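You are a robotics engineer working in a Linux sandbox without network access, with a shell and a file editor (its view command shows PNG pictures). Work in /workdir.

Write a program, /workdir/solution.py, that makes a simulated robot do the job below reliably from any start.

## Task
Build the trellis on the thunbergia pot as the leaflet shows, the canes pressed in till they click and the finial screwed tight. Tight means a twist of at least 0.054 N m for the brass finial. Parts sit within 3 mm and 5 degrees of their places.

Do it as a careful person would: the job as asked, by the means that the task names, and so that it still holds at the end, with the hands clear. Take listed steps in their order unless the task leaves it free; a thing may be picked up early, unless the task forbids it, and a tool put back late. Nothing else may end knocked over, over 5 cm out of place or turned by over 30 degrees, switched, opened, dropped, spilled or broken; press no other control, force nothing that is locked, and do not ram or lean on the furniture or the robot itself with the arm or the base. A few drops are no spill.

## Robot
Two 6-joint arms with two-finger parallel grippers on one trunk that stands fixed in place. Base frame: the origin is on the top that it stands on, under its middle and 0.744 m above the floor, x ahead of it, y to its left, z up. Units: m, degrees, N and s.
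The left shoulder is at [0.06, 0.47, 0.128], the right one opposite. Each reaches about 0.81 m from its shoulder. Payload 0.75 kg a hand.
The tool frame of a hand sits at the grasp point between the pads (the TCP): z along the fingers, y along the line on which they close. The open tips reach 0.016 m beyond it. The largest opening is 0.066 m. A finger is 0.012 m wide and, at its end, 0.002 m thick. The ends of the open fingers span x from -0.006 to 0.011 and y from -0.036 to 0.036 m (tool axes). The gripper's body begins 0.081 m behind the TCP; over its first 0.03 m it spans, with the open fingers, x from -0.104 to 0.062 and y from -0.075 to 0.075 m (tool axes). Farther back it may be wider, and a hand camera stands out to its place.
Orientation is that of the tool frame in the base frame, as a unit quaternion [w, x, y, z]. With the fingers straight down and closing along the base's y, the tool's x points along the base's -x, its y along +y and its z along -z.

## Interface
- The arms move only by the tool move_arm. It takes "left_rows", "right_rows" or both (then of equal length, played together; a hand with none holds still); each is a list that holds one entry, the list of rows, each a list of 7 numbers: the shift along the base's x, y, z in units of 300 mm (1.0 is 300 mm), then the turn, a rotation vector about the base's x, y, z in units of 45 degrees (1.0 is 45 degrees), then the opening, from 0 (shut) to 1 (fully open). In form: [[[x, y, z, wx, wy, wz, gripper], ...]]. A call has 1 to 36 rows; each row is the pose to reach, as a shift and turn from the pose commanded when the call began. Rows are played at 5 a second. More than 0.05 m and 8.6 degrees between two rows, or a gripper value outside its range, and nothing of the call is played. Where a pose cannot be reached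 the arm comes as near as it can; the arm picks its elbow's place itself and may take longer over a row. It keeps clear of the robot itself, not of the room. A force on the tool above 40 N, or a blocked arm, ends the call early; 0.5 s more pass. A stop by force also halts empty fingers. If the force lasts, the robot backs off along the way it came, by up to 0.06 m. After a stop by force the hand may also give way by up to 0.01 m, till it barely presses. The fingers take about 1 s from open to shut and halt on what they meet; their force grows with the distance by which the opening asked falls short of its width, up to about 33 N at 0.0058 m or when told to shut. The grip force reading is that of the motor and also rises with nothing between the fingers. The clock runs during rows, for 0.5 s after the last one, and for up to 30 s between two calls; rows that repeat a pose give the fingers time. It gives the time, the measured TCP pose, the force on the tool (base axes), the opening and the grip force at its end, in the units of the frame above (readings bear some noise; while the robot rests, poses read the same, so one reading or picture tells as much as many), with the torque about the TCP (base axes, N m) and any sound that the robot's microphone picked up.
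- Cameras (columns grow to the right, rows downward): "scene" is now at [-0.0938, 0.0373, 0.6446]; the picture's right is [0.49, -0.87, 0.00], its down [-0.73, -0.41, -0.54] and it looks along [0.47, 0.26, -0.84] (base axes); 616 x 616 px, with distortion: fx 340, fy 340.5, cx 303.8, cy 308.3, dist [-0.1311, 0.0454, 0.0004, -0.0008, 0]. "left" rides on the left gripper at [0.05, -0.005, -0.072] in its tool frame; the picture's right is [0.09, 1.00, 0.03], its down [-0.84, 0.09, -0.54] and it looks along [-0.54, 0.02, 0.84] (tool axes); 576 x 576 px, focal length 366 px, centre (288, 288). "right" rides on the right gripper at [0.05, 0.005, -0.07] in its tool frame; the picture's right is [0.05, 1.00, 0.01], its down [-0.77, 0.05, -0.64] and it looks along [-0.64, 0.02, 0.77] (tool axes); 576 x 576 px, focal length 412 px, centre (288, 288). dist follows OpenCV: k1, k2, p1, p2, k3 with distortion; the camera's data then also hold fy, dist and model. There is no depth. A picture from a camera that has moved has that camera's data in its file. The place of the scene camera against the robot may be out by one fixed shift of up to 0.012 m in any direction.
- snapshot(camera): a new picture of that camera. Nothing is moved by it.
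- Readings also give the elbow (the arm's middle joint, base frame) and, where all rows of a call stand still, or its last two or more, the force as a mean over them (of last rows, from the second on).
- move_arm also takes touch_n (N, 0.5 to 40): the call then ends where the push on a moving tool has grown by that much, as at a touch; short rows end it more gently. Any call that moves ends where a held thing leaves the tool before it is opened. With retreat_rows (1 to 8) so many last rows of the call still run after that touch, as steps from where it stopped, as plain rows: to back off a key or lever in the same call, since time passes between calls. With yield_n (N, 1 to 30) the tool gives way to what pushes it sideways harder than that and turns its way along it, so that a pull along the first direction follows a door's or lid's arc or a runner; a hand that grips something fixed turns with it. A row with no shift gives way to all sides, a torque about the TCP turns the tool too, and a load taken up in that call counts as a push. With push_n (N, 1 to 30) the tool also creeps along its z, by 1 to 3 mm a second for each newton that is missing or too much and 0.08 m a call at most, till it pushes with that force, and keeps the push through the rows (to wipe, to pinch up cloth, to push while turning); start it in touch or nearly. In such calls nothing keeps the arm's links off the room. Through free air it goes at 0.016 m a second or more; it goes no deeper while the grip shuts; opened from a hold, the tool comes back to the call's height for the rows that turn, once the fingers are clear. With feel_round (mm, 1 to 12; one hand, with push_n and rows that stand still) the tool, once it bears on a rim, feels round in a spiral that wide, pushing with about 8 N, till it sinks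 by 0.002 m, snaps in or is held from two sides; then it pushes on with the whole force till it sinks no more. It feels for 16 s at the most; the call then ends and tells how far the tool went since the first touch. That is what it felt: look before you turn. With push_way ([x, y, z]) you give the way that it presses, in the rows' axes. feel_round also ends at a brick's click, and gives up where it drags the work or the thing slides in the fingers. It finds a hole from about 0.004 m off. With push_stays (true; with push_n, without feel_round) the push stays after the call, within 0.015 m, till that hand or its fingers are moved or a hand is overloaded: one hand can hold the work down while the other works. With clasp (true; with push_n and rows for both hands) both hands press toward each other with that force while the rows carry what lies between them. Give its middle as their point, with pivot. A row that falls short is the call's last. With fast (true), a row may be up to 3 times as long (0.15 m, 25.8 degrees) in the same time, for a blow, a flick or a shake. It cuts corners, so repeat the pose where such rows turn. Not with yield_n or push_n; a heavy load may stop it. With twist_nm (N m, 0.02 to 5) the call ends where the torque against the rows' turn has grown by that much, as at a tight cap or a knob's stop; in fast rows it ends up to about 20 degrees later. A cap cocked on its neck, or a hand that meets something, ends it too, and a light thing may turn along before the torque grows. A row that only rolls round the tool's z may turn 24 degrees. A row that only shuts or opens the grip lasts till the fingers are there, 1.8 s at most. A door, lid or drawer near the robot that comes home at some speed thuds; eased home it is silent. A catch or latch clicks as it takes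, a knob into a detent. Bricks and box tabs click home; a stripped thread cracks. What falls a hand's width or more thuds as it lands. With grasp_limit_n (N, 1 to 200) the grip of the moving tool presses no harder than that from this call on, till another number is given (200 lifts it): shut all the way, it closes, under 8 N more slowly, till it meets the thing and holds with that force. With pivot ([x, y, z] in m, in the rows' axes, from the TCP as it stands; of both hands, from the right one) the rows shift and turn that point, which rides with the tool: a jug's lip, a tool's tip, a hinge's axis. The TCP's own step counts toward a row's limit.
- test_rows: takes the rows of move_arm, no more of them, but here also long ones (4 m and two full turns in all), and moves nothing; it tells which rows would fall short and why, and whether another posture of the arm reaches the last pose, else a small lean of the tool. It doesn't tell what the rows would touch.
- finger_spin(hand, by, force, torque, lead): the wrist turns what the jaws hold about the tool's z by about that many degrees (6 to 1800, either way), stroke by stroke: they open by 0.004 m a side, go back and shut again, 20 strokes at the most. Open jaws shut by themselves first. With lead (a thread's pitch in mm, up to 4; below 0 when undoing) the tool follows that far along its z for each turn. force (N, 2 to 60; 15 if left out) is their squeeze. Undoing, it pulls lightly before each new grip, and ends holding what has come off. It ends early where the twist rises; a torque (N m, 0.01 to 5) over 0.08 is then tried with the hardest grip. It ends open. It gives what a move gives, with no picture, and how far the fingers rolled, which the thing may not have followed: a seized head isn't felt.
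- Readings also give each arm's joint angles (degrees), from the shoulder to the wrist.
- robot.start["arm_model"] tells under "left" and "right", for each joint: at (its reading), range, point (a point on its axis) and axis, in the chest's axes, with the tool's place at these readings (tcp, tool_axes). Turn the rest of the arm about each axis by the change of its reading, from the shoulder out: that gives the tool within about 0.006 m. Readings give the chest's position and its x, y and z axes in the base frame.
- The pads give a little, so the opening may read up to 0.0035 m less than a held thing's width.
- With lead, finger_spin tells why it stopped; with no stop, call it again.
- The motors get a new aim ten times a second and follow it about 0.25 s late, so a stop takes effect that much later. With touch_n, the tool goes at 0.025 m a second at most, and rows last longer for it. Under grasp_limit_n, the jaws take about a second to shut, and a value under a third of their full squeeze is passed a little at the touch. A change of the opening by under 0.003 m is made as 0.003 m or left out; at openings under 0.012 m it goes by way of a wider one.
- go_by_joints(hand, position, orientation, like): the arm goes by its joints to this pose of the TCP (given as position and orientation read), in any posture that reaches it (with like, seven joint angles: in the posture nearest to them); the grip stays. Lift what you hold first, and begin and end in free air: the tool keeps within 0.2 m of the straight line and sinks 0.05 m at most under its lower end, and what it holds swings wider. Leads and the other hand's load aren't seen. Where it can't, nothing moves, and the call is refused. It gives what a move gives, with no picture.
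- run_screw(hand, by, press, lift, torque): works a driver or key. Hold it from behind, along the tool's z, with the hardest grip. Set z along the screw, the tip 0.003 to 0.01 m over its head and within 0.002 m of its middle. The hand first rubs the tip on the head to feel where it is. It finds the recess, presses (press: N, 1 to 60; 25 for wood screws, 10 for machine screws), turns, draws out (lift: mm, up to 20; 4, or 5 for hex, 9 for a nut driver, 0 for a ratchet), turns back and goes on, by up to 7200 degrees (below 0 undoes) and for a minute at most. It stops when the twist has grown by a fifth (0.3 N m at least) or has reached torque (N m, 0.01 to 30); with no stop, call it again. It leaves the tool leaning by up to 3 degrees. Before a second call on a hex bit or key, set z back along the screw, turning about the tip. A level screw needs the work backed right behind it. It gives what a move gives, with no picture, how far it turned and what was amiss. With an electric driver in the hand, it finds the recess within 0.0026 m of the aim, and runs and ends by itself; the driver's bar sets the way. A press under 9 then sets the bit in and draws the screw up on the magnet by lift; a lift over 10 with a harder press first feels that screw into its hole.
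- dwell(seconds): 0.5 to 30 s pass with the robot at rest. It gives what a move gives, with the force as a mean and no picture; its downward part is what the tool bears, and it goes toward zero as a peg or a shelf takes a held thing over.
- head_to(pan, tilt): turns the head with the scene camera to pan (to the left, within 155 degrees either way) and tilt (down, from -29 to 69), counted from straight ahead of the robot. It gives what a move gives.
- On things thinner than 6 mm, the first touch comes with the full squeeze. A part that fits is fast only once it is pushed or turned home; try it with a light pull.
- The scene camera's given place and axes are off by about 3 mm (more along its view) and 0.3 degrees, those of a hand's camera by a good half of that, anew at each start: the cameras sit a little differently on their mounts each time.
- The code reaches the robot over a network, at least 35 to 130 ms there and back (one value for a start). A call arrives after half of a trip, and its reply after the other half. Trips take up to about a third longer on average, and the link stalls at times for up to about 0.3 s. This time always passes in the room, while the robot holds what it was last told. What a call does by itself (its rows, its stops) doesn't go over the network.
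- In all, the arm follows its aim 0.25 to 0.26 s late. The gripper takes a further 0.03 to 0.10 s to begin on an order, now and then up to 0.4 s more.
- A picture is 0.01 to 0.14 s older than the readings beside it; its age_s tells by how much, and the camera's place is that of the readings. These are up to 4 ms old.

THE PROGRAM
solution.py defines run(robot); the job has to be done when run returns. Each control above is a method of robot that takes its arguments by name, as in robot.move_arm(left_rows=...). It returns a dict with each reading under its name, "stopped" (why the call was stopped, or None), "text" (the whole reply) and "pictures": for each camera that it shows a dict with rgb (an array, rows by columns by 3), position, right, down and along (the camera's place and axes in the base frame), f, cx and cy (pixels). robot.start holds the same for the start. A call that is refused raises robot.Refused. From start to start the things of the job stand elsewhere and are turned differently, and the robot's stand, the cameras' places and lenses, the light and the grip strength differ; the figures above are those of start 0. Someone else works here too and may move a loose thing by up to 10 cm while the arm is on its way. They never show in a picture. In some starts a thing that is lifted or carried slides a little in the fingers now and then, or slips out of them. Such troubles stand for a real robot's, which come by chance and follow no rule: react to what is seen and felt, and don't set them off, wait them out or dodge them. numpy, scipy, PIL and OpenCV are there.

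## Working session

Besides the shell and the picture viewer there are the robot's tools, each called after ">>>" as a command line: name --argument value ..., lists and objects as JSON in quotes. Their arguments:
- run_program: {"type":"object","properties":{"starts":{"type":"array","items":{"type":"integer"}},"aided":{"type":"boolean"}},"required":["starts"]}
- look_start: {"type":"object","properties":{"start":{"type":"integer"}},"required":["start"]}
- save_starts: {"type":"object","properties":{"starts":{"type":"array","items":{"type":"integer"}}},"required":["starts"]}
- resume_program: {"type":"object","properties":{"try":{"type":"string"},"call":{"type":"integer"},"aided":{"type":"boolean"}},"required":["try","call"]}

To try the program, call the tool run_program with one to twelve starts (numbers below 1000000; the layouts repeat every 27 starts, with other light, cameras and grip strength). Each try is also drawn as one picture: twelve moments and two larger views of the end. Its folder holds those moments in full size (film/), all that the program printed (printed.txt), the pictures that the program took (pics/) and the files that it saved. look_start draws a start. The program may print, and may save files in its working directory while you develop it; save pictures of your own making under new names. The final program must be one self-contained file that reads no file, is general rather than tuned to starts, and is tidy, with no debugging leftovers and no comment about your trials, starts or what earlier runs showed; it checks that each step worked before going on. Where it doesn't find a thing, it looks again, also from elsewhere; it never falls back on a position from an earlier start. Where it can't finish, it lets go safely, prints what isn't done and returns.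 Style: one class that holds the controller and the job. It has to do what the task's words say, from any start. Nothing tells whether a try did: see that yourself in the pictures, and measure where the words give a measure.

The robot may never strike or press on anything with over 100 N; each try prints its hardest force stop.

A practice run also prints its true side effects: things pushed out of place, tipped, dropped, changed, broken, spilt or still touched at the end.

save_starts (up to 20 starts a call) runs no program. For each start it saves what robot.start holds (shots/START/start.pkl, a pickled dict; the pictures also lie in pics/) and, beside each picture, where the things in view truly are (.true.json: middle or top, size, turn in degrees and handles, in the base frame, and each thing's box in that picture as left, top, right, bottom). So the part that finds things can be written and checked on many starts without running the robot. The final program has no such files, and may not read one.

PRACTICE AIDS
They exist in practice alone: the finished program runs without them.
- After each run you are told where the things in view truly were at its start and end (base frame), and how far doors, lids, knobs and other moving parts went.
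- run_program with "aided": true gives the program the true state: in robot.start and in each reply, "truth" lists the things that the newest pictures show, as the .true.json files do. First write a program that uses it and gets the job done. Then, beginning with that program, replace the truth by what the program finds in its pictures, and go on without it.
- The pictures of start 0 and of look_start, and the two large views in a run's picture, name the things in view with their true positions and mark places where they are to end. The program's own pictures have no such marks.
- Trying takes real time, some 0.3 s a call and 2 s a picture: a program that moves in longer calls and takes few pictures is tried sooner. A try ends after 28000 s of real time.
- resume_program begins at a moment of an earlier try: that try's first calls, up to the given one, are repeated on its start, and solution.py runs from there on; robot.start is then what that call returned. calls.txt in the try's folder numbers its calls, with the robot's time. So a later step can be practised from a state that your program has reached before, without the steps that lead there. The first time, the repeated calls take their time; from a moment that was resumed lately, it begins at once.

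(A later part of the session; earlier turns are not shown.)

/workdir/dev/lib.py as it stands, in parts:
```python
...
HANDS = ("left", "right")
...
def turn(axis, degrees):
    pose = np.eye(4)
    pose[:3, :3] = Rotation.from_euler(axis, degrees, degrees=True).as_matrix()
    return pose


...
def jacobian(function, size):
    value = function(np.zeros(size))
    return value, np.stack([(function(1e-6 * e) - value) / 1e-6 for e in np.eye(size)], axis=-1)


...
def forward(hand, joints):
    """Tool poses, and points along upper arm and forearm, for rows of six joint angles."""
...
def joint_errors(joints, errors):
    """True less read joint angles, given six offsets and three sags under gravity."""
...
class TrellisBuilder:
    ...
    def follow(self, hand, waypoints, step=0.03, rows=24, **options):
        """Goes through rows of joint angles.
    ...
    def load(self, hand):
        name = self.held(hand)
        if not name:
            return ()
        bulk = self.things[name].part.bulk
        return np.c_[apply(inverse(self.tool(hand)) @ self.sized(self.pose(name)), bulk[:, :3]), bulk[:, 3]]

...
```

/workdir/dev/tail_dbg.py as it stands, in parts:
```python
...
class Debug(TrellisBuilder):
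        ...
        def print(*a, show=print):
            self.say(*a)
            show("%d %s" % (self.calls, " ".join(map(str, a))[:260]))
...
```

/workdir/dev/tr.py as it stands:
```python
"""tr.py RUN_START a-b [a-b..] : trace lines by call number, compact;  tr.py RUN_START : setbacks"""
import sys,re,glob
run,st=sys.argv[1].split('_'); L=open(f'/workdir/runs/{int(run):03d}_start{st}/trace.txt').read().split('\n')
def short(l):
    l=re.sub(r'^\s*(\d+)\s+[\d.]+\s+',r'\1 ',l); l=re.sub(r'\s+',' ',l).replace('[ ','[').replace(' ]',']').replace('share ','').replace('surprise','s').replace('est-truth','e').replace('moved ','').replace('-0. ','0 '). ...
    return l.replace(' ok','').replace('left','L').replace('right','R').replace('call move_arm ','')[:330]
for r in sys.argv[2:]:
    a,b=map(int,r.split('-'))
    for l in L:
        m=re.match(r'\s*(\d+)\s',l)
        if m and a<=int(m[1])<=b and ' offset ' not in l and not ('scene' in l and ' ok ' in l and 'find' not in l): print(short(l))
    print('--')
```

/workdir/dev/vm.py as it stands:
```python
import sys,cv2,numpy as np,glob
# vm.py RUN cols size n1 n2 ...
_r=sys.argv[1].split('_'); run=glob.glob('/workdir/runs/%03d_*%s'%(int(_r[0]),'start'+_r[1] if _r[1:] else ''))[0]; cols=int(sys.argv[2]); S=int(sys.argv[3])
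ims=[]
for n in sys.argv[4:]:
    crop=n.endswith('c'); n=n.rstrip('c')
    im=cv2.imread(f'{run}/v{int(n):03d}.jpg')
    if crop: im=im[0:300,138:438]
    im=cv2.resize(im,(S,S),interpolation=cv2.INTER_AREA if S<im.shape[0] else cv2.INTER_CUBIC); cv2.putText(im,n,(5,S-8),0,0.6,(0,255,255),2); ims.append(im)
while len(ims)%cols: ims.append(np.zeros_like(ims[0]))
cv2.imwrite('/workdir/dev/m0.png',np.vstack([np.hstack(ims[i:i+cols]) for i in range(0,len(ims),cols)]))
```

```bash
cd /workdir/dev; grep -l crack ../runs/02[68]*/trace.txt; python3 tr.py 28_6 296-392 | sed 's/; the commanded pose is now the measured one//' | cut -c1-170
```

```text
298 v070 L crown 0.93 n 606 s 1 [0 -0.1 -0.5 0.1 0.1 0] | e [-3.1 -1.2 -4.7] lean 1.1/1
298 v070 L pot 0.88/0.88 n 120 s 1 [-1.1 1 -0.1 0.1 0.1 -0.2] | e [-2.6 -1.6 -3.8] lean 0.1/0
298 v070 L hoop 0.93 n 271 s 4 [0.5 -0.1 -0.5 0 0.1 0.1] | e [-2.2 -1.1 -4.7] lean 0.1/0
300 settle [-1.3 1.1 0.8] [-0.1 0.7 -1.9]
301 v071 L crown 0.90 n 572 s 1 [0 0 0.5 0 0 0] | e [-2.9 -1.6 -3.7] lean 0.5/1
301 v071 L pot 0.84/0.83 n 109 s 1 [-0.3 0.4 0.3 0 0 0.1] | e [-2.2 -1.4 -3.7] lean 0.1/0
301 v071 L hoop 0.90 n 224 s 1 [0.1 0 -0.2 0 0 0] | e [-2.2 -1 -4.7] lean 0.1/0
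305 settle [-0.9 0.1 0.8] [-1.5 1 -1] [2.7 -0.3 0.5] [-0.2 -0.5 0.2]
307 {'push_n': 12} | F [2.6, -4.9, 14.6]
309 v072 L pot 0.79/0.79 n 73 s 1 [-1.3 0.8 0.7 0.1 0.2 -0.2] | e [-2.2 -2.3 -3.7] lean 0.1/0
309 v072 L hoop 0.69/0.86 n 206 s 5 [-0.2 0.1 1.2 -1.6 -1.9 -0.1] | e [-1.7 -1.6 -6.1] lean 1.9/3
309 v072 L crown 0.92 n 565 s 3 [-0.8 1 -0.3 1.1 0.9 0] | e [-2 -2.2 -5.1] lean 0.6/0
310 opening 29.7 -> 29.7 0.1
311 settle [1.4 -2.3 -2.4]
312 v073 L pot 0.75/0.76/0.77 n 73 s 2 [-1.8 1 0 0.1 0.2 -0.1] | e [-2.5 -2.3 -3.8] lean 0.1/0
312 v073 L hoop 0.79/0.80 n 231 s 3 [0 0.1 -1.2 0.6 0.4 0] | e [-2.9 -1.5 -5.2] lean 1.2/0
312 v073 L crown 0.92 n 527 s 1 [0.8 -0.6 -0.2 0.5 0.7 -0.1] | e [-2.4 -1.1 -4.5] lean 0.3/0
312 STEP the finial on the crown
312 travel L [84 271 115] tilt 0 q [82 -27 138 1 68 128]
315 v074 L find finial table no merit 0.64 n 38 [80 292 1] 
315 Setback with the finial on the crown: the finial doesn't show where it was
315 RECOVER
316 opening 66.0 -> 65.7 0.1
317 settle [0.3 2.5 -3.1]
320 v075 scene find finial crown no merit 0.07 n 4 [289 154 261] 
320 v075 scene find finial table merit 0.86 n 24 [78 293 1] | e [-2.1 1 -4.1] lean 90.0/90
320 STEP the finial on the crown
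320 travel L [125 281 115] tilt 0 q [71 -27 138 1 68 -124]
324 v076 L find finial table merit 0.78 n 54 [81 291 1] | e [-3.4 -0.7 -4.4] lean 90.0/90
324 travel L [124 281 49] tilt 38 q [49 3 134 23 76 -154]
326 v077 L finial 0.94 n 110 s 1 [0.3 -0.2 -1.2 -0.6 -0.1 -0] | e [-4.5 -0.5 -4.5] lean 89.9/90
327 settle [-0.2 -1.5 0.2]
329 v078 L finial 0.93 n 147 s 2 [-0.6 -0.3 1.1 -0.1 -0.3 -0.1] | e [-4.1 -0.3 -4.2] lean 89.8/90
330 settle [0.6 0.3 1.6]
331 opening 0.0 -> 20.7 25.0
332 settle [-0.7 -0.6 -3]
333 v079 L finial 0.72/0.76/0.93 n 102 s 0 [0.1 0.2 -0.5 0 -0.1 0.7] | e [-4 -0.4 -3.2] lean 89.0/89
333 travel L [279 155 303] tilt 52 q [78 -9 100 -50 77 -98]
336 v080 L finial 0.92 n 102 s 1 [0.1 -0.1 0.6 0 0 0.2] | e [-0.5 -2.1 -2.3] lean 1.2/2
336 v080 L hoop 0.84/0.87 n 60 s 2 [1.5 -0.9 0.1 -0.1 -0.2 0.3] | e [-2.2 -1.4 -5.4] lean 0.6/0
336 v080 L crown 0.94 n 318 s 5 [0.8 0 1.2 0.2 0.2 -0.1] | e [-0.9 -1.3 -4.5] lean 0.1/0
337 settle [0.2 -0.2 1.1]
338 v081 L finial 0.93 n 101 s 2 [-0.4 -0.1 0.2 0 0 0] | e [-1 -1.6 -3.3] lean 0.1/1
338 v081 L hoop 0.84/0.84 n 58 s 1 [-0.2 0 0 0 0 0] | e [-2 -1.5 -5] lean 0.6/0
338 v081 L crown 0.94 n 297 s 1 [0 0 0.2 0 0 0] | e [-0.9 -1.3 -4.4] lean 0.1/0
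340 settle [-0.7 -0.5 0.9] [0 -0.5 -0.3]
342 {'push_n': 4} | F [-1.0, 0.7, 5.2]
344 v082 L hoop 0.92 n 67 s 0 [0.5 0.1 0.2 0 -0.1 -0.1] | e [-2 -1.5 -5] lean 0.6/0
344 v082 L crown 0.91 n 343 s 3 [0.6 0.2 0.2 0 0.2 -0] | e [-1.8 -2.3 -4.4] lean 0.1/0
344 v082 L finial 0.95 n 104 s 0 [0.2 0 0.3 -0.1 -0.2 0.1] | e [-2.1 -2.3 -3.3] lean 1.0/0
345 opening 30.2 -> 30.6 0.2
346 settle [1.8 -1.3 -4]
347 v083 L hoop 0.66/0.54/0.65 n 34 s 4 [0.1 -0.2 1.6 0.1 -0.3 -0.1] | e [-2.2 -1.4 -4.5] lean 0.6/0
347 v083 L crown 0.90 n 402 s 5 [0.7 0.2 0.1 0 0.3 -0] | e [-1.6 -2.3 -4.3] lean 0.2/0
347 v083 L finial 0.95 n 116 s 1 [0.9 0 1 0.1 -0.5 -0.2] | e [-0.8 -2.4 -4.5] lean 0.4/0
347 travel L [291 153 338] tilt 0 q [54 11 53 0 115 52]
350 v084 L finial 0.96 n 116 s 1 [-1.7 0.6 -0.2 0 0.1 -0.2] | e [-2.2 -1.9 -4.7] lean 0.3/0
351 settle [-0.3 0.3 -0.9]
353 v085 L finial 0.94 n 139 s 1 [0 -0.5 0.5 -0.1 -0.2 0.5] | e [-2.3 -2.1 -4.5] lean 0.4/0
354 settle [0 0.3 0.4]
355 settle [-0.3 0.1 -0.5]
356 opening 0.0 -> 21.0 17.0
357 {'twist_nm': 0.0756} | F [-0.2, 1.0, -2.6] T [0.0, -0.08, 0.04]
358 opening 35.2 -> 35.1 0.1
360 v086 L finial 0.93 n 137 s 3 [-0.5 -1.7 0.6 0.1 -0.3 -0.2] | e [-2.7 -1.2 -4.1] lean 0.7/0
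360 v086 L crown 0.92 n 548 s 2 [-0.5 -0.1 -0.9 0 0.1 -0.1] | e [-2 -1.2 -4.7] lean 0.2/0
365 settle [-0.6 -1 -4.1] [1.2 -1 0.3] [1.4 -0.7 0.7] [-1.8 1.3 0.4] [-0.1 0 -0.5]
366 opening 0.0 -> 21.0 17.1
367 {'twist_nm': 0.0756} | F [-1.7, 3.2, -3.3] T [-0.1, -0.06, 0.04]
368 opening 35.2 -> 35.1 0.0
371 v087 L finial 0.95 n 143 s 2 [-0.8 1.1 -1 0.1 0 0.2] | e [-1.9 -2.5 -3.3] lean 0.7/0
371 v087 L crown 0.93 n 565 s 1 [-0.2 0.2 -0.4 0 0.1 0.1] | e [-1.5 -2.4 -4.8] lean 0.2/0
375 settle [0.7 -2.2 -1.4] [0.6 -1.1 -3.6] [1.7 -1.4 -4.6] [-0.9 0.6 0.6]
376 opening 0.0 -> 21.0 16.8
377 {'twist_nm': 0.0756} | F [0.0, 1.4, 0.1] T [-0.03, -0.05, 0.03]
378 opening 35.2 -> 35.1 0.1
381 v088 L finial 0.95 n 134 s 1 [0.7 -0.6 -0.3 0.2 0.1 -0.1] | e [-2.5 -1 -3.1] lean 0.7/0
381 v088 L crown 0.93 n 540 s 1 [0.3 -0.1 -0.4 0 0 -0.1] | e [-1.9 -0.8 -4.8] lean 0.2/0
383 settle [4.2 -3.3 -9] [0 -1 -1]
384 opening 0.0 -> 21.3 17.0
385 {'twist_nm': 0.0756} | F [-2.3, 2.7, -3.7] T [-0.1, -0.05, 0.02]
386 opening 35.2 -> 35.1 0.0
389 v089 L finial 0.65/0.89 n 113 s 11 [-2.9 6.1 0.6 -0.4 0.2 -0.5] | e [-0.1 -6.1 -4.7] lean 0.5/0
389 v089 L crown FAIL 0.42/0.41/0.41 n 248 s 4 [0 0 0 0 0 -0] | e [0.6 -6.7 -6.8] lean 0.2/0
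389 Setback with the finial on the crown: the crown doesn't show where it was
389 RECOVER
390 opening 43.1 -> 43.2 0.0
391 settle [1.7 -1.8 -6.9]
--
```

```bash
cd /workdir/dev && cat > mo.py <<'EOF'
"""mo.py RUN_START a b : follow() records a..b (negative from end); or list of screwing ones"""
import sys,pickle
from lib import *
np.set_printoptions(suppress=True,precision=1,linewidth=200)
run,st=sys.argv[1].split('_'); M=pickle.load(open(f'/workdir/runs/{int(run):03d}_start{st}/moves.pkl','rb'))
first=next((i for i,m in enumerate(M) if len(m[4])>3 and (m[4][0]==m[4][2]).all()),0) if sys.argv[2]=='s' else int(sys.argv[2])
for i in range(first,min(len(M),first+int(sys.argv[3]))):
    h,q0,w0,sl,W,q1,w1,se=M[i]
    p=lambda q: forward(h,q)[0][0,:3,3]*1e3
    print(i,'S' if se else 'F',len(W),'from',p(q0),'to',p(W[-1])-p(q0),'miss',p(q1)-p(W[-1]),'dq',np.degrees(q1-W[-1]).round(2).tolist()[1:5],''.join('-0+'[int(x)+1] for x in w1),'sl %.2f %.2f'%tuple(np.degrees(sl[1:3])))
EOF
python3 mo.py 28_6 s 22; sed -n 384,388p ../runs/028_start6/calls.txt | cut -c1-200; python3 vm.py 28_6 2 400 88 89
```

```text
189 F 6 from [291.  154.3 285.2] to [ 0.2 -0.2  1.6] miss [ 0.1 -0.5  4.5] dq [0.11, -1.01, 1.08, 0.61] ---+-- sl 0.99 0.36
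190 F 4 from [291.  153.2 291.3] to [ 0.3  1.  -4.5] miss [-0.2  2.1  0. ] dq [0.09, -0.13, -0.65, 0.69] +-+--+ sl 0.99 0.36
191 S 1 from [291.1 156.3 286.8] to [-0.5 -3.3 -0.7] miss [-0.6 -1.  -4.1] dq [0.32, 0.37, -0.08, -0.11] ++++-- sl 0.99 0.36
192 S 1 from [290. 152. 282.] to [0.6 1.  4.1] miss [ 1.2 -1.   0.3] dq [0.37, -0.56, 0.18, 0.24] ---++- sl 0.93 0.36
193 S 1 from [291.8 152.  286.4] to [-1.2  1.  -0.3] miss [ 1.5 -0.7  0.7] dq [0.03, -0.18, -0.06, -0.26] +-+--+ sl 1.00 0.26
194 S 1 from [292.1 152.3 286.8] to [-1.5  0.7 -0.7] miss [-1.8  1.3  0.4] dq [-0.31, 0.34, -0.06, 0.14] +-+++- sl 1.00 0.29
195 S 1 from [288.8 154.3 286.5] to [ 1.8 -1.3 -0.4] miss [-0.1 -0.  -0.5] dq [0.14, -0.08, 0.04, 0.18] -+-+-- sl 1.00 0.29
196 F 14 from [291.3 152.4 285.5] to [-0.6  1.5  0.6] miss [-2.4  5.1  7.9] dq [0.27, -1.89, 1.08, 3.0] +-+-+- sl 0.97 0.28
197 F 12 from [288.  158.9 294. ] to [ 2.9 -5.4 -7.4] miss [ 0.2 -0.3  2.7] dq [0.3, -0.94, -0.55, 0.75] +-+--+ sl 0.97 0.28
198 S 1 from [291.1 153.2 289.3] to [-0.9  1.3 -3.5] miss [ 0.7 -2.2 -1.4] dq [0.67, -0.63, 0.05, 0.31] --++-+ sl 0.97 0.28
199 S 1 from [290.9 152.3 284.4] to [-0.7  2.2  1.4] miss [ 0.6 -1.1 -3.6] dq [0.62, -0.13, -0.07, 0.2] --+--- sl 0.97 0.28
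200 S 1 from [290.8 153.4 282.2] to [-0.6  1.1  3.6] miss [ 1.7 -1.4 -4.6] dq [0.57, 0.13, -0.02, -0.26] --++-- sl 0.97 0.28
201 S 1 from [291.9 153.1 281.2] to [-1.7  1.4  4.6] miss [-0.9  0.6  0.6] dq [-0.12, 0.05, 0.27, 0.16] +--++- sl 0.97 0.28
202 F 14 from [288.9 154.8 286.4] to [ 1.9 -0.7 -0.6] miss [ 1.2 -0.2 -0.1] dq [1.43, -1.88, 1.26, 2.11] ++---- sl 0.97 0.29
203 F 12 from [291.9 153.9 283.7] to [-1.5  0.3  2.6] miss [-4.   4.   9.3] dq [-0.08, -1.72, -1.13, 2.63] +-+--+ sl 0.97 0.29
204 S 1 from [286.4 158.2 295.6] to [ 4.9 -4.7 -9.9] miss [ 4.2 -3.2 -9. ] dq [1.96, -0.88, -0.1, 0.64] -+++-- sl 0.97 0.29
205 S 1 from [295.5 150.3 276.7] to [-4.2  3.2  9. ] miss [ 0.  -0.9 -1. ] dq [0.22, -0.09, 0.1, 0.01] +-++-- sl 0.88 0.29
206 F 14 from [291.3 152.3 284.2] to [-0.6  1.4  1.5] miss [-1.8  4.3 12.7] dq [0.31, -2.9, 1.19, 3.38] +---+- sl 0.91 0.29
207 F 12 from [288.5 157.9 298.4] to [  2.5  -4.2 -12.3] miss [ 0.1 -0.7 -5.1] dq [0.22, 0.7, -0.1, -0.48] +-+--+ sl 0.91 0.29
208 S 3 from [291.4 153.3 281. ] to [ 0.1 -0.2 45. ] miss [ 2.3 -3.2 -7. ] dq [0.83, 0.27, -0.05, -0.44] ++--++ sl 0.91 0.29
209 F 3 from [293.8 149.9 319. ] to [-98.3 320.1   4.4] miss [-1.3  2.1  7.8] dq [0.31, -1.77, 1.02, 1.29] --+--- sl 0.82 0.33
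210 F 5 from [194.2 472.1 331.2] to [ 133.7 -167.1  -53.1] miss [ 2.2  0.3 -5.3] dq [1.26, -0.12, -0.1, 0.39] +-+--- sl 0.82 0.33
384 702.1 s move_arm
385 708.7 s move_arm
386 710.3 s move_arm
387 715.7 s move_arm
388 717.1 s move_arm
```

View /workdir/dev/m0.png

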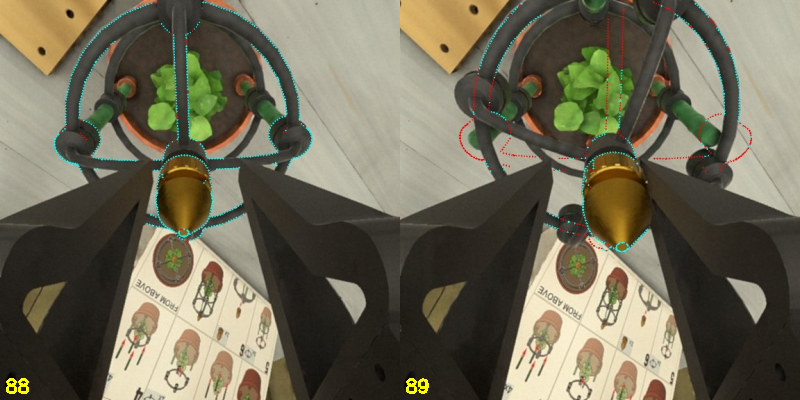

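```bash
cd /workdir/dev && cat > t50.py <<'EOF'
import sys,pickle
from lib import *
np.set_printoptions(suppress=True,precision=2,linewidth=200)
for st in (6,1,2,3,7,8):
  M=pickle.load(open(f'/workdir/runs/028_start{st}/moves.pkl','rb'))
  for hand in HANDS:
    R=turn('y',180)[:3,:3]; X=[];Y=[];Z=[]
    for i,(h,q0,w0,sl,W,q1,w1,se) in enumerate(M):
        if h!=hand: continue
        if not w1.any(): break
        a,b=forward(h,np.array([q0+sl*w0,W[-1]+sl*w1]))[0]
        R=b[:3,:3]@a[:3,:3].T@R
        t=forward(h,q1)[0][0]
        d=Rotation.from_matrix(R@t[:3,:3].T).as_rotvec()
        J=jacobian(lambda c:Rotation.from_matrix(forward(h,q1+c)[0][0,:3,:3]@t[:3,:3].T).as_rotvec(),6)[1]
        g=joint_errors(q1,np.r_[np.zeros(6),1,1,1])[0]
        X.append(np.c_[J*w1,J[:,[1,2,4]]*g[[1,2,4]],t[:3,:3]]); Y.append(np.degrees(d))
    if len(X)<30: continue
    X=np.vstack(X);Y=np.hstack(Y); c=np.linalg.lstsq(X,Y,rcond=None)[0]
    print(st,hand,len(Y)//3,'rms %.2f -> %.2f'%(Y.std(),(Y-X@c).std()),'slack',c[:6],'sag',c[6:9],'init',c[9:])
EOF
python3 t50.py
```

```text
6 left 232 rms 0.78 -> 0.23 slack [0.06 0.98 0.35 0.09 0.12 0.16] sag [-4.1   0.71  0.86] init [-0.12  0.29 -0.07]
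1 left 208 rms 0.71 -> 0.18 slack [0.11 0.8  0.37 0.11 0.15 0.16] sag [-2.95 -1.03 -2.66] init [ 0.1   0.29 -0.  ]
2 left 199 rms 0.60 -> 0.21 slack [0.06 0.62 0.36 0.11 0.15 0.1 ] sag [-3.5  -0.07 -0.47] init [-0.14  0.31 -0.11]
3 left 194 rms 8.96 -> 1.93 slack [0.2  1.06 0.69 0.17 0.41 0.15] sag [-5.34 -0.83 64.9 ] init [10.6  10.31  0.25]
3 right 31 rms 30.30 -> 14.50 slack [ 6.09 -2.72  5.16  4.71  0.75  0.56] sag [  31.96 -120.7   344.5 ] init [-13.08 -24.53  24.06]
7 left 135 rms 0.93 -> 0.22 slack [0.13 1.09 0.19 0.13 0.15 0.15] sag [-4.31  0.94  3.8 ] init [-0.65  0.25 -0.03]
7 right 129 rms 1.08 -> 0.19 slack [0.13 1.   0.36 0.11 0.16 0.13] sag [-4.54  1.6  -2.32] init [-0.01  0.3   0.07]
8 left 228 rms 0.71 -> 0.23 slack [0.09 0.75 0.38 0.1  0.12 0.11] sag [-3.18 -0.3  -0.03] init [-0.15  0.16 -0.08]
8 right 44 rms 0.99 -> 0.23 slack [ 0.05  1.17  0.28 -0.    0.13  0.07] sag [-4.88  2.25 -2.23] init [0.01 0.07 0.06]
```

```bash
cd /workdir/dev && python3 tr.py 28_8 328-466 | sed 's/; the commanded pose is now the measured one//' | grep -v "hoop FAIL 0.00" | cut -c1-150
```

```text
328 settle [1.1 0.2 0.1]
330 v076 R finial 0.91 n 136 s 2 [-0.7 -0.1 -0.3 0 -0.3 0] | e [0 -3.8 -2.1] lean 89.9/90
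331 settle [0.1 -0.4 -1.3]
332 opening 0.0 -> 20.9 33.0
333 settle [2.2 -0.5 -1.9]
334 v077 R finial 0.92 n 93 s 2 [0.6 -0.7 -0.9 -0.3 1.6 -0] | e [-0.4 -2.5 -2.8] lean 91.1/90
334 travel R [245 222 302] tilt 84 q [83 39 52 -84 27 -98]
337 v078 R finial 0.94 n 98 s 8 [-0.9 0.3 1 0 -1.4 -0] | e [-1.3 4.1 1.6] lean 1.9/1
337 v078 R hoop FAIL 0.38/0.38/0.39 n 30 s 8 [0 0 0 0 0 0] | e [-3.6 -1.8 -3.9] lean 0.4/0
337 v078 R crown FAIL 0.44/0.53/0.57 n 99 s 9 [0 0 0 0 0 -0] | e [-4 -1.4 -4.2] lean 0.2/0
337 Setback with the finial on the crown: the crown doesn't show where it was
337 RECOVER
338 settle [-1.4 1.8 0.6]
343 STEP the finial on the crown
344 v080 R finial 0.92 n 94 s 1 [0.1 0 -0.1 0.1 -0.6 0] | e [-3.5 2.1 -4.2] lean 83.5/83
344 travel R [252 221 301] tilt 82 q [66 45 39 67 41 109]
348 v081 R finial 0.90 n 95 s 10 [0.9 0.1 0 0 -2.4 -0] | e [-2.8 5.4 1] lean 1.7/3
348 v081 R hoop FAIL 0.41/0.49/0.50 n 34 s 9 [0 0 0 0 0 0] | e [-4.8 -1.9 -3.9] lean 0.3/0
348 v081 R crown FAIL 0.33/0.49/0.55 n 84 s 4 [0 0 0 0 0 -0] | e [-5.1 -2.6 -4.3] lean 0.1/0
348 Setback with the finial on the crown: the crown doesn't show where it was
348 RECOVER
350 settle [0.9 2.4 -25.3] [-0.1 2.6 -13]
354 STEP the finial on the crown
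355 v083 R finial 0.96 n 98 s 1 [0.3 0 -0.1 0.1 -0.9 0] | e [-3.1 2.3 -5.4] lean 80.2/80
355 travel R [245 222 302] tilt 79 q [83 40 47 -65 31 -116]
358 v084 R finial 0.88/0.94 n 98 s 1 [0.6 0.3 0.9 0.6 -4.2 0.1] | e [-1.8 4.5 1.7] lean 2.5/2
358 v084 R hoop FAIL 0.02/0.18/0.26 n 26 s 7 [0 0 0 0 0 0] | e [-4.6 -2.7 -8.9] lean 0.3/6
358 v084 R crown 0.44/0.43/0.69 n 165 s 14 [-3.5 11.8 10.1 -4.5 -4.4 0.7] | e [-0.9 -5.3 -5.1] lean 8.6/6
359 settle [3.4 -1.2 -10.6]
359 Setback with the finial on the crown: the R arm reaches no farther
359 RECOVER
359 settle
363 STEP the finial on the crown
364 v086 R finial 0.94 n 96 s 1 [0 0 -0.1 0.1 -0.5 0.1] | e [-2.7 3.9 -3.3] lean 76.1/77
364 travel R [251 222 303] tilt 73 q [70 41 41 37 33 137]
367 v087 R finial 0.87/0.96 n 97 s 1 [0.5 -0.2 0.1 -0.5 -3.3 0.1] | e [-2.5 3.9 -1] lean 1.5/2
367 v087 R hoop FAIL 0.43/0.37/0.32 n 34 s 6 [0 0 0 0 0 0] | e [-4 -1.2 -3.4] lean 0.3/0
367 v087 R crown 0.51/0.70/0.72 n 155 s 7 [1 5.7 4.6 1 0.5 0.3] | e [-3.1 -0.7 -2.9] lean 0.3/0
369 settle [1.1 1.2 -8.4] [0.5 0.9 -1.5]
370 v088 R finial 0.96 n 95 s 0 [0.1 0 -0.1 0 0 0.1] | e [-2.6 2.6 -3.6] lean 0.6/0
370 v088 R hoop 0.71/0.40/0.52 n 60 s 5 [2.5 -1.3 0.3 -0.4 -0.6 -0.3] | e [-3.3 -0.3 -2.9] lean 0.3/0
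370 v088 R crown 0.68/0.69/0.69 n 129 s 3 [-0.1 0.7 0.5 0 0 0] | e [-3.3 1.3 -2.5] lean 0.5/0
375 settle [-0.1 1.8 -8.4] [1.1 0.9 0.8] [-1.6 -0.5 1.9] [-0.5 -1.2 1.1] [-0.3 -0.7 0.6]
377 {'push_n': 4} | F [4.0, 10.4, 5.2]
379 v089 R hoop FAIL 0.56/0.65/0.58 n 39 s 2 [0 0 0 0 0 0] | e [-3.2 1.2 -2.7] lean 0.3/0
379 v089 R crown 0.60/0.64/0.63 n 132 s 2 [1.1 -0.8 -0.1 0.3 -0.7 0] | e [-3.5 2.1 -2.5] lean 0.5/0
379 v089 R finial 0.95 n 94 s 0 [0 0 0.2 0 0.1 -0.2] | e [-3 3.8 -2.6] lean 1.4/2
382 settle [-0.8 -1 -2.1] [0.1 -0.6 3.5] [0.1 -0.3 1.8]
383 v090 R finial 0.96 n 94 s 1 [0 0 -0.2 0.1 -0.2 0] | e [-2.8 3.4 -3] lean 1.7/2
383 v090 R hoop 0.65/0.52/0.53 n 45 s 1 [-0.8 -0.5 0.4 -0.1 0.3 -0.3] | e [-3.2 1 -2.7] lean 0.3/0
383 v090 R crown 0.67/0.65/0.68 n 138 s 0 [0.6 -0.1 -0.2 -0.8 -0.3 0] | e [-3 2.4 -3.1] lean 0.5/0
383 Setback with the finial on the crown: the finial didn't go in
383 RECOVER
385 settle [1.1 0.4 -15.7] [0.2 0.6 -7]
388 STEP the finial on the crown
389 v092 R finial 0.86/0.87 n 84 s 1 [0.2 0 0.4 0.1 -0.6 -0] | e [-1 4.5 -1.6] lean 71.1/72
389 travel R [204 -154 51] tilt 20 q [76 14 110 -23 68 130]
394 {'push_n': 4} | F [0.8, 1.3, 4.2]
396 opening 30.3 -> 30.7 0.0
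397 settle [0.8 -1.7 -0.9]
397 travel R [181 -131 119] tilt 0 q [72 4 106 -4 70 116]
399 v093 R find finial table merit 0.82 n 55 [213 -163 5] | e [0 3 -1] lean 90.0/90
399 travel L [179 -128 46] tilt 48 q [91 39 81 -62 35 85]
405 v094 L finial 0.93 n 119 s 6 [0.1 0.8 -6.2 -0.2 -0.3 -0.1] | e [1.5 -2 -1] lean 89.8/90
407 settle [1.6 1.3 -0.4] [-1 -1.8 0.6]
409 v095 L finial 0.94 n 173 s 0 [0.1 0 0 0 0 -0.1] | e [1.4 -2.1 -1] lean 89.8/90
411 settle [0.8 -1 0.5] [0.5 -0.8 0.5]
412 opening 0.0 -> 20.9 32.9
414 settle [-2.6 1.6 -17.3] [-0.3 -1.2 -0.3]
415 v096 L finial 0.84/0.91 n 141 s 3 [1.9 -0.5 3 -1.7 -5.9 0.2] | e [-0.3 0.1 -1] lean 84.0/90
415 travel L [251 239 305] tilt 36 q [34 -26 109 25 75 122]
420 v097 L finial 0.88/0.85 n 139 s 2 [0 0.1 0.4 -0.3 0 -0] | e [-4.8 -1.8 3] lean 3.3/9
420 v097 L hoop 0.91 n 165 s 3 [0.7 -2.6 -0.1 -0.2 -0.1 0.3] | e [-3.9 -0.6 -2.5] lean 0.3/0
420 v097 L crown 0.89 n 341 s 12 [-0.9 -1.2 1 0.3 -0.1 -0.4] | e [-4.2 -1 -3.1] lean 0.3/0
422 settle [1.8 -1.1 0.6] [-0.5 0.6 -1.5]
423 v098 L finial 0.85/0.87 n 117 s 0 [-0.1 0 -0.1 0 0.1 0] | e [-4.9 -1.3 2.4] lean 0.0/6
423 v098 L hoop 0.96 n 177 s 1 [0.1 -0.4 0 0 0 0.1] | e [-3.9 -1 -2.5] lean 0.2/0
423 v098 L crown 0.93 n 412 s 4 [-0.2 -0.5 0.3 0.2 0.1 -0.1] | e [-4.3 -1.4 -2.9] lean 0.2/0
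428 settle [1.5 -0.4 2.4] [0.5 -0.5 2.4] [-1 0.8 -2] [0.2 0 -2.2] [-0.4 0.3 -1.1]
430 {'push_n': 4} | F [1.6, -1.9, 5.4]
432 v099 L hoop 0.98 n 176 s 1 [-0.7 0.8 -0.5 0.2 0.1 0.1] | e [-2.8 -2.2 -2.5] lean 0.2/0
432 v099 L crown 0.94 n 444 s 7 [-0.8 0.6 0.2 -0.1 -0.2 -0.1] | e [-3.4 -3.4 -2.8] lean 0.2/0
432 v099 L finial 0.86/0.87 n 135 s 1 [0.1 0.1 -0.2 0 -0.2 -0] | e [-3.2 -2.2 2.6] lean 0.8/5
435 settle [0.6 1.6 -1.3] [-1.2 0.3 -0.4] [0.5 0.3 0.2]
436 v100 L finial 0.88 n 145 s 0 [0.2 0 0.1 0 -0.2 0] | e [-3.7 -3 2.9] lean 1.2/5
436 v100 L hoop 0.94 n 172 s 2 [0.6 -0.2 0 0 -0.1 -0] | e [-3.8 -2.3 -2.5] lean 0.2/0
436 v100 L crown 0.95 n 417 s 0 [1.1 -0.7 0.3 0.1 0.3 -0] | e [-3.5 -2.4 -2.5] lean 0.3/0
436 Setback with the finial on the crown: the finial didn't go in
436 RECOVER
437 settle [-0.8 -0.5 -0.2]
440 STEP the finial on the crown
441 v102 L finial 0.83/0.91 n 105 s 2 [-1.5 0.4 -2.9 0.9 4.8 0.1] | e [-9.3 -3.1 -0.7] lean 41.5/43
441 travel L [243 227 308] tilt 41 q [80 -16 101 -45 91 -97]
446 v103 L finial 0.85/0.89 n 99 s 1 [0.3 -0.1 -0.2 0 -0.1 -0.4] | e [-1.8 0.3 -0] lean 1.3/3
446 v103 L hoop 0.85/0.86 n 121 s 5 [2.4 1.6 -0.4 0 -0.2 0.1] | e [-2.3 -0.5 -2.5] lean 0.2/0
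446 v103 L crown 0.96 n 399 s 2 [0.2 0.5 0.3 -0.3 0 -0.1] | e [-1.7 -0.2 -2.7] lean 0.1/0
447 settle [0.6 -0.1 0.5]
448 v104 L finial 0.88/0.91 n 103 s 2 [0 -0.1 0 0 0 -0.3] | e [-2 -0.5 -0.2] lean 0.4/3
448 v104 L hoop 0.94 n 115 s 0 [0.1 -0.1 0 0 0 -0] | e [-1.9 -0.4 -2.7] lean 0.2/0
448 v104 L crown 0.96 n 402 s 0 [0.1 0 -0.1 0 0 0] | e [-1.6 -0.2 -2.7] lean 0.1/0
450 settle [-0.2 0.7 0.3] [0 0.3 1.2]
452 {'push_n': 4} | F [-1.4, 1.2, 5.6]
454 v105 L hoop 0.93 n 135 s 1 [1.3 -0.2 -0.3 0 -0.2 0] | e [-2.9 0.6 -2.7] lean 0.2/0
454 v105 L crown 0.94 n 444 s 3 [0.7 0.1 0.2 0 0.3 -0] | e [-2.5 -0.2 -2.7] lean 0.1/0
454 v105 L finial 0.88 n 108 s 2 [0.2 -0.1 0.3 0.1 -1 -0.1] | e [-2.7 -0.3 0.9] lean 1.6/0
455 opening 30.3 -> 30.9 0.1
456 settle [2.4 -0.9 -0.8]
457 v106 L hoop 0.89 n 133 s 2 [1.6 -0.1 -0.1 0 -0.2 0.1] | e [-1.4 0.3 -2.7] lean 0.2/0
457 v106 L crown 0.94 n 461 s 2 [0.4 0.2 -0.1 -0.1 0.2 -0] | e [-1.8 -0.5 -2.7] lean 0.1/0
457 v106 L finial 0.94 n 131 s 0 [0.1 -0.2 1.3 0.2 -0.9 0.1] | e [-2 -0.7 -1.5] lean 0.9/0
457 travel L [253 228 343] tilt 1 q [54 -6 75 -5 109 36]
460 v107 L finial 0.95 n 126 s 1 [-1.1 -0.6 -0.5 0 0 0.4] | e [-3 -1 -1.8] lean 0.8/0
461 settle [-0.1 -1.2 -0.6]
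463 v108 L finial 0.96 n 152 s 1 [0.2 -0.2 -0.3 0 -0.2 -0.3] | e [-3 -1.1 -1.9] lean 1.0/0
465 settle [1.3 0.1 2] [0 -0.8 1.2]
466 settle [-0.1 0.6 0]
--
```

```bash
cd /workdir/dev && python3 vm.py 28_8 3 450 78 81 88 97 98 104
```

```text
(no output)
```

View /workdir/dev/m0.png

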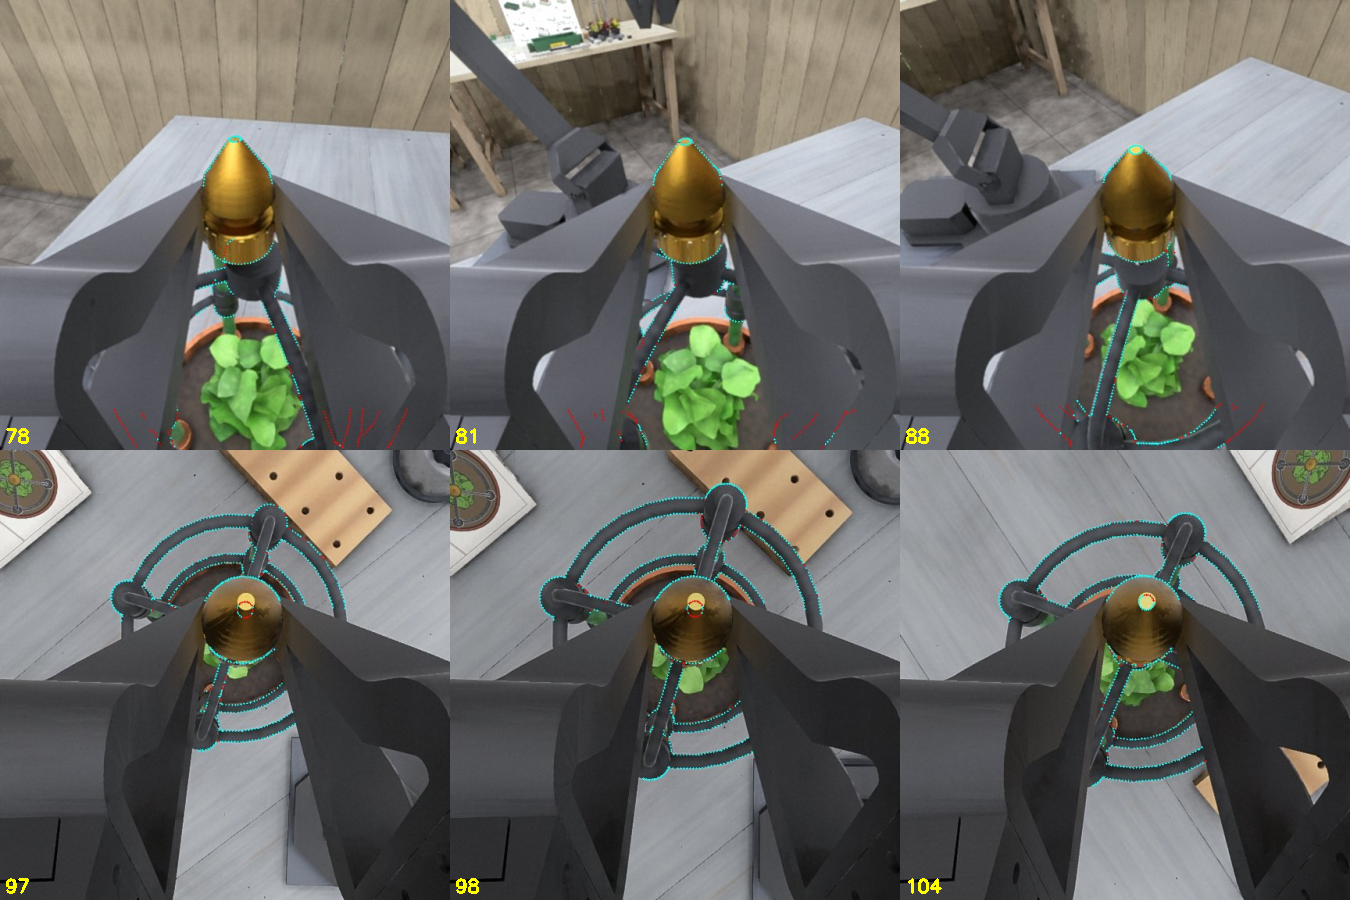

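```bash
cd /workdir/dev && for f in ../runs/02[4-8]*/trace.txt; do grep -B6 "slipped out" $f | grep -E "opening 0.0|travel|STOPPED|slipped" | sed "s/; the commanded.*//; s|^|${f:8:11}|" | cut -c1-150; done; python3 tr.py 28_3 368-378 | cut -c1-150; python3 vm.py 28_3 2 500 87 88
```

```text
025_start24 235  407.7   opening 0.0 -> 9.9 33.4
025_start24 237  409.7   travel left [434.  36. 257.] tilt 29 q [ 44.  29.  48.  13.  80. -39.]
025_start24 238  412.1   call move_arm {} STOPPED stopped in row 6 (left hand): the held thing left the tool
025_start24 238  412.1 Setback with the second cane in the hoop: the cane 7 slipped out of the left hand
025_start5/ 290  525.7   opening 0.0 -> 10.4 26.1
025_start5/ 292  527.6   travel left [229. 102. 270.] tilt 30 q [ 80.   1.  87. -30.  84.  71.]
025_start5/ 293  535.2   call move_arm {} STOPPED stopped in row 21 (left hand): the held thing left the tool
025_start5/ 293  535.2 Setback with the third cane in the hoop: the cane 4 slipped out of the left hand
028_start3/  18   46.5   opening 0.0 -> 10.4 24.6
028_start3/  20   48.5   travel left [420. 128. 181.] tilt 0 q [44. 29. 58. -1. 93. 18.]
028_start3/  21   51.8   call move_arm {} STOPPED stopped in row 9 (left hand): the held thing left the tool
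028_start3/  21   51.8 Setback with the first cane in the pot: the cane 4 slipped out of the left hand
028_start3/ 365  650.2   opening 0.0 -> 22.0 24.7
028_start3/ 367  652.1   travel right [346. 153. 320.] tilt 74 q [  75.   35.   49.  -56.   41. -122.]
028_start3/ 368  656.8   call move_arm {} STOPPED stopped in row 17 (right hand): the held thing left the tool
028_start3/ 368  656.8 Setback with the finial on the crown: the finial slipped out of the right hand
028_start7/ 400  769.4   opening 0.0 -> 21.0 24.9
028_start7/ 401  771.5   call move_arm {} STOPPED stopped in row 6 (right hand): the held thing left the tool
028_start7/ 401  771.5 Setback with the finial on the crown: the finial slipped out of the right hand
368 {} STOPPED stopped in row 17 (R hand): the held thing L the tool; the commanded pose is now the measured one | heard: thud F [0.0, -0.3, -1.9]
368 Setback with the finial on the crown: the finial slipped out of the R hand
368 RECOVER
369 opening 8.0 -> 7.9 0.2
370 settle [-0.4 2.7 -3.3]
373 v089 scene find finial crown no merit 0.15 n 7 [353 159 280] 
373 v089 scene find finial table merit 0.87 n 21 [349 56 9] | e [0.5 -1.8 0.6] lean 90.0/90
373 STEP the finial on the crown
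373 travel R [375 -4 95] tilt 30 q [49 29 80 25 50 -54]
376 v090 R find finial table merit 0.92 n 67 [356 62 9] | e [1.6 -2.6 0.6] lean 90.0/90
376 Setback with the finial on the crown: no hand gets at the finial
376 RECOVER
377 opening 66.0 -> 65.5 0.0
378 settle [1.5 1.1 -3.1]
--
```

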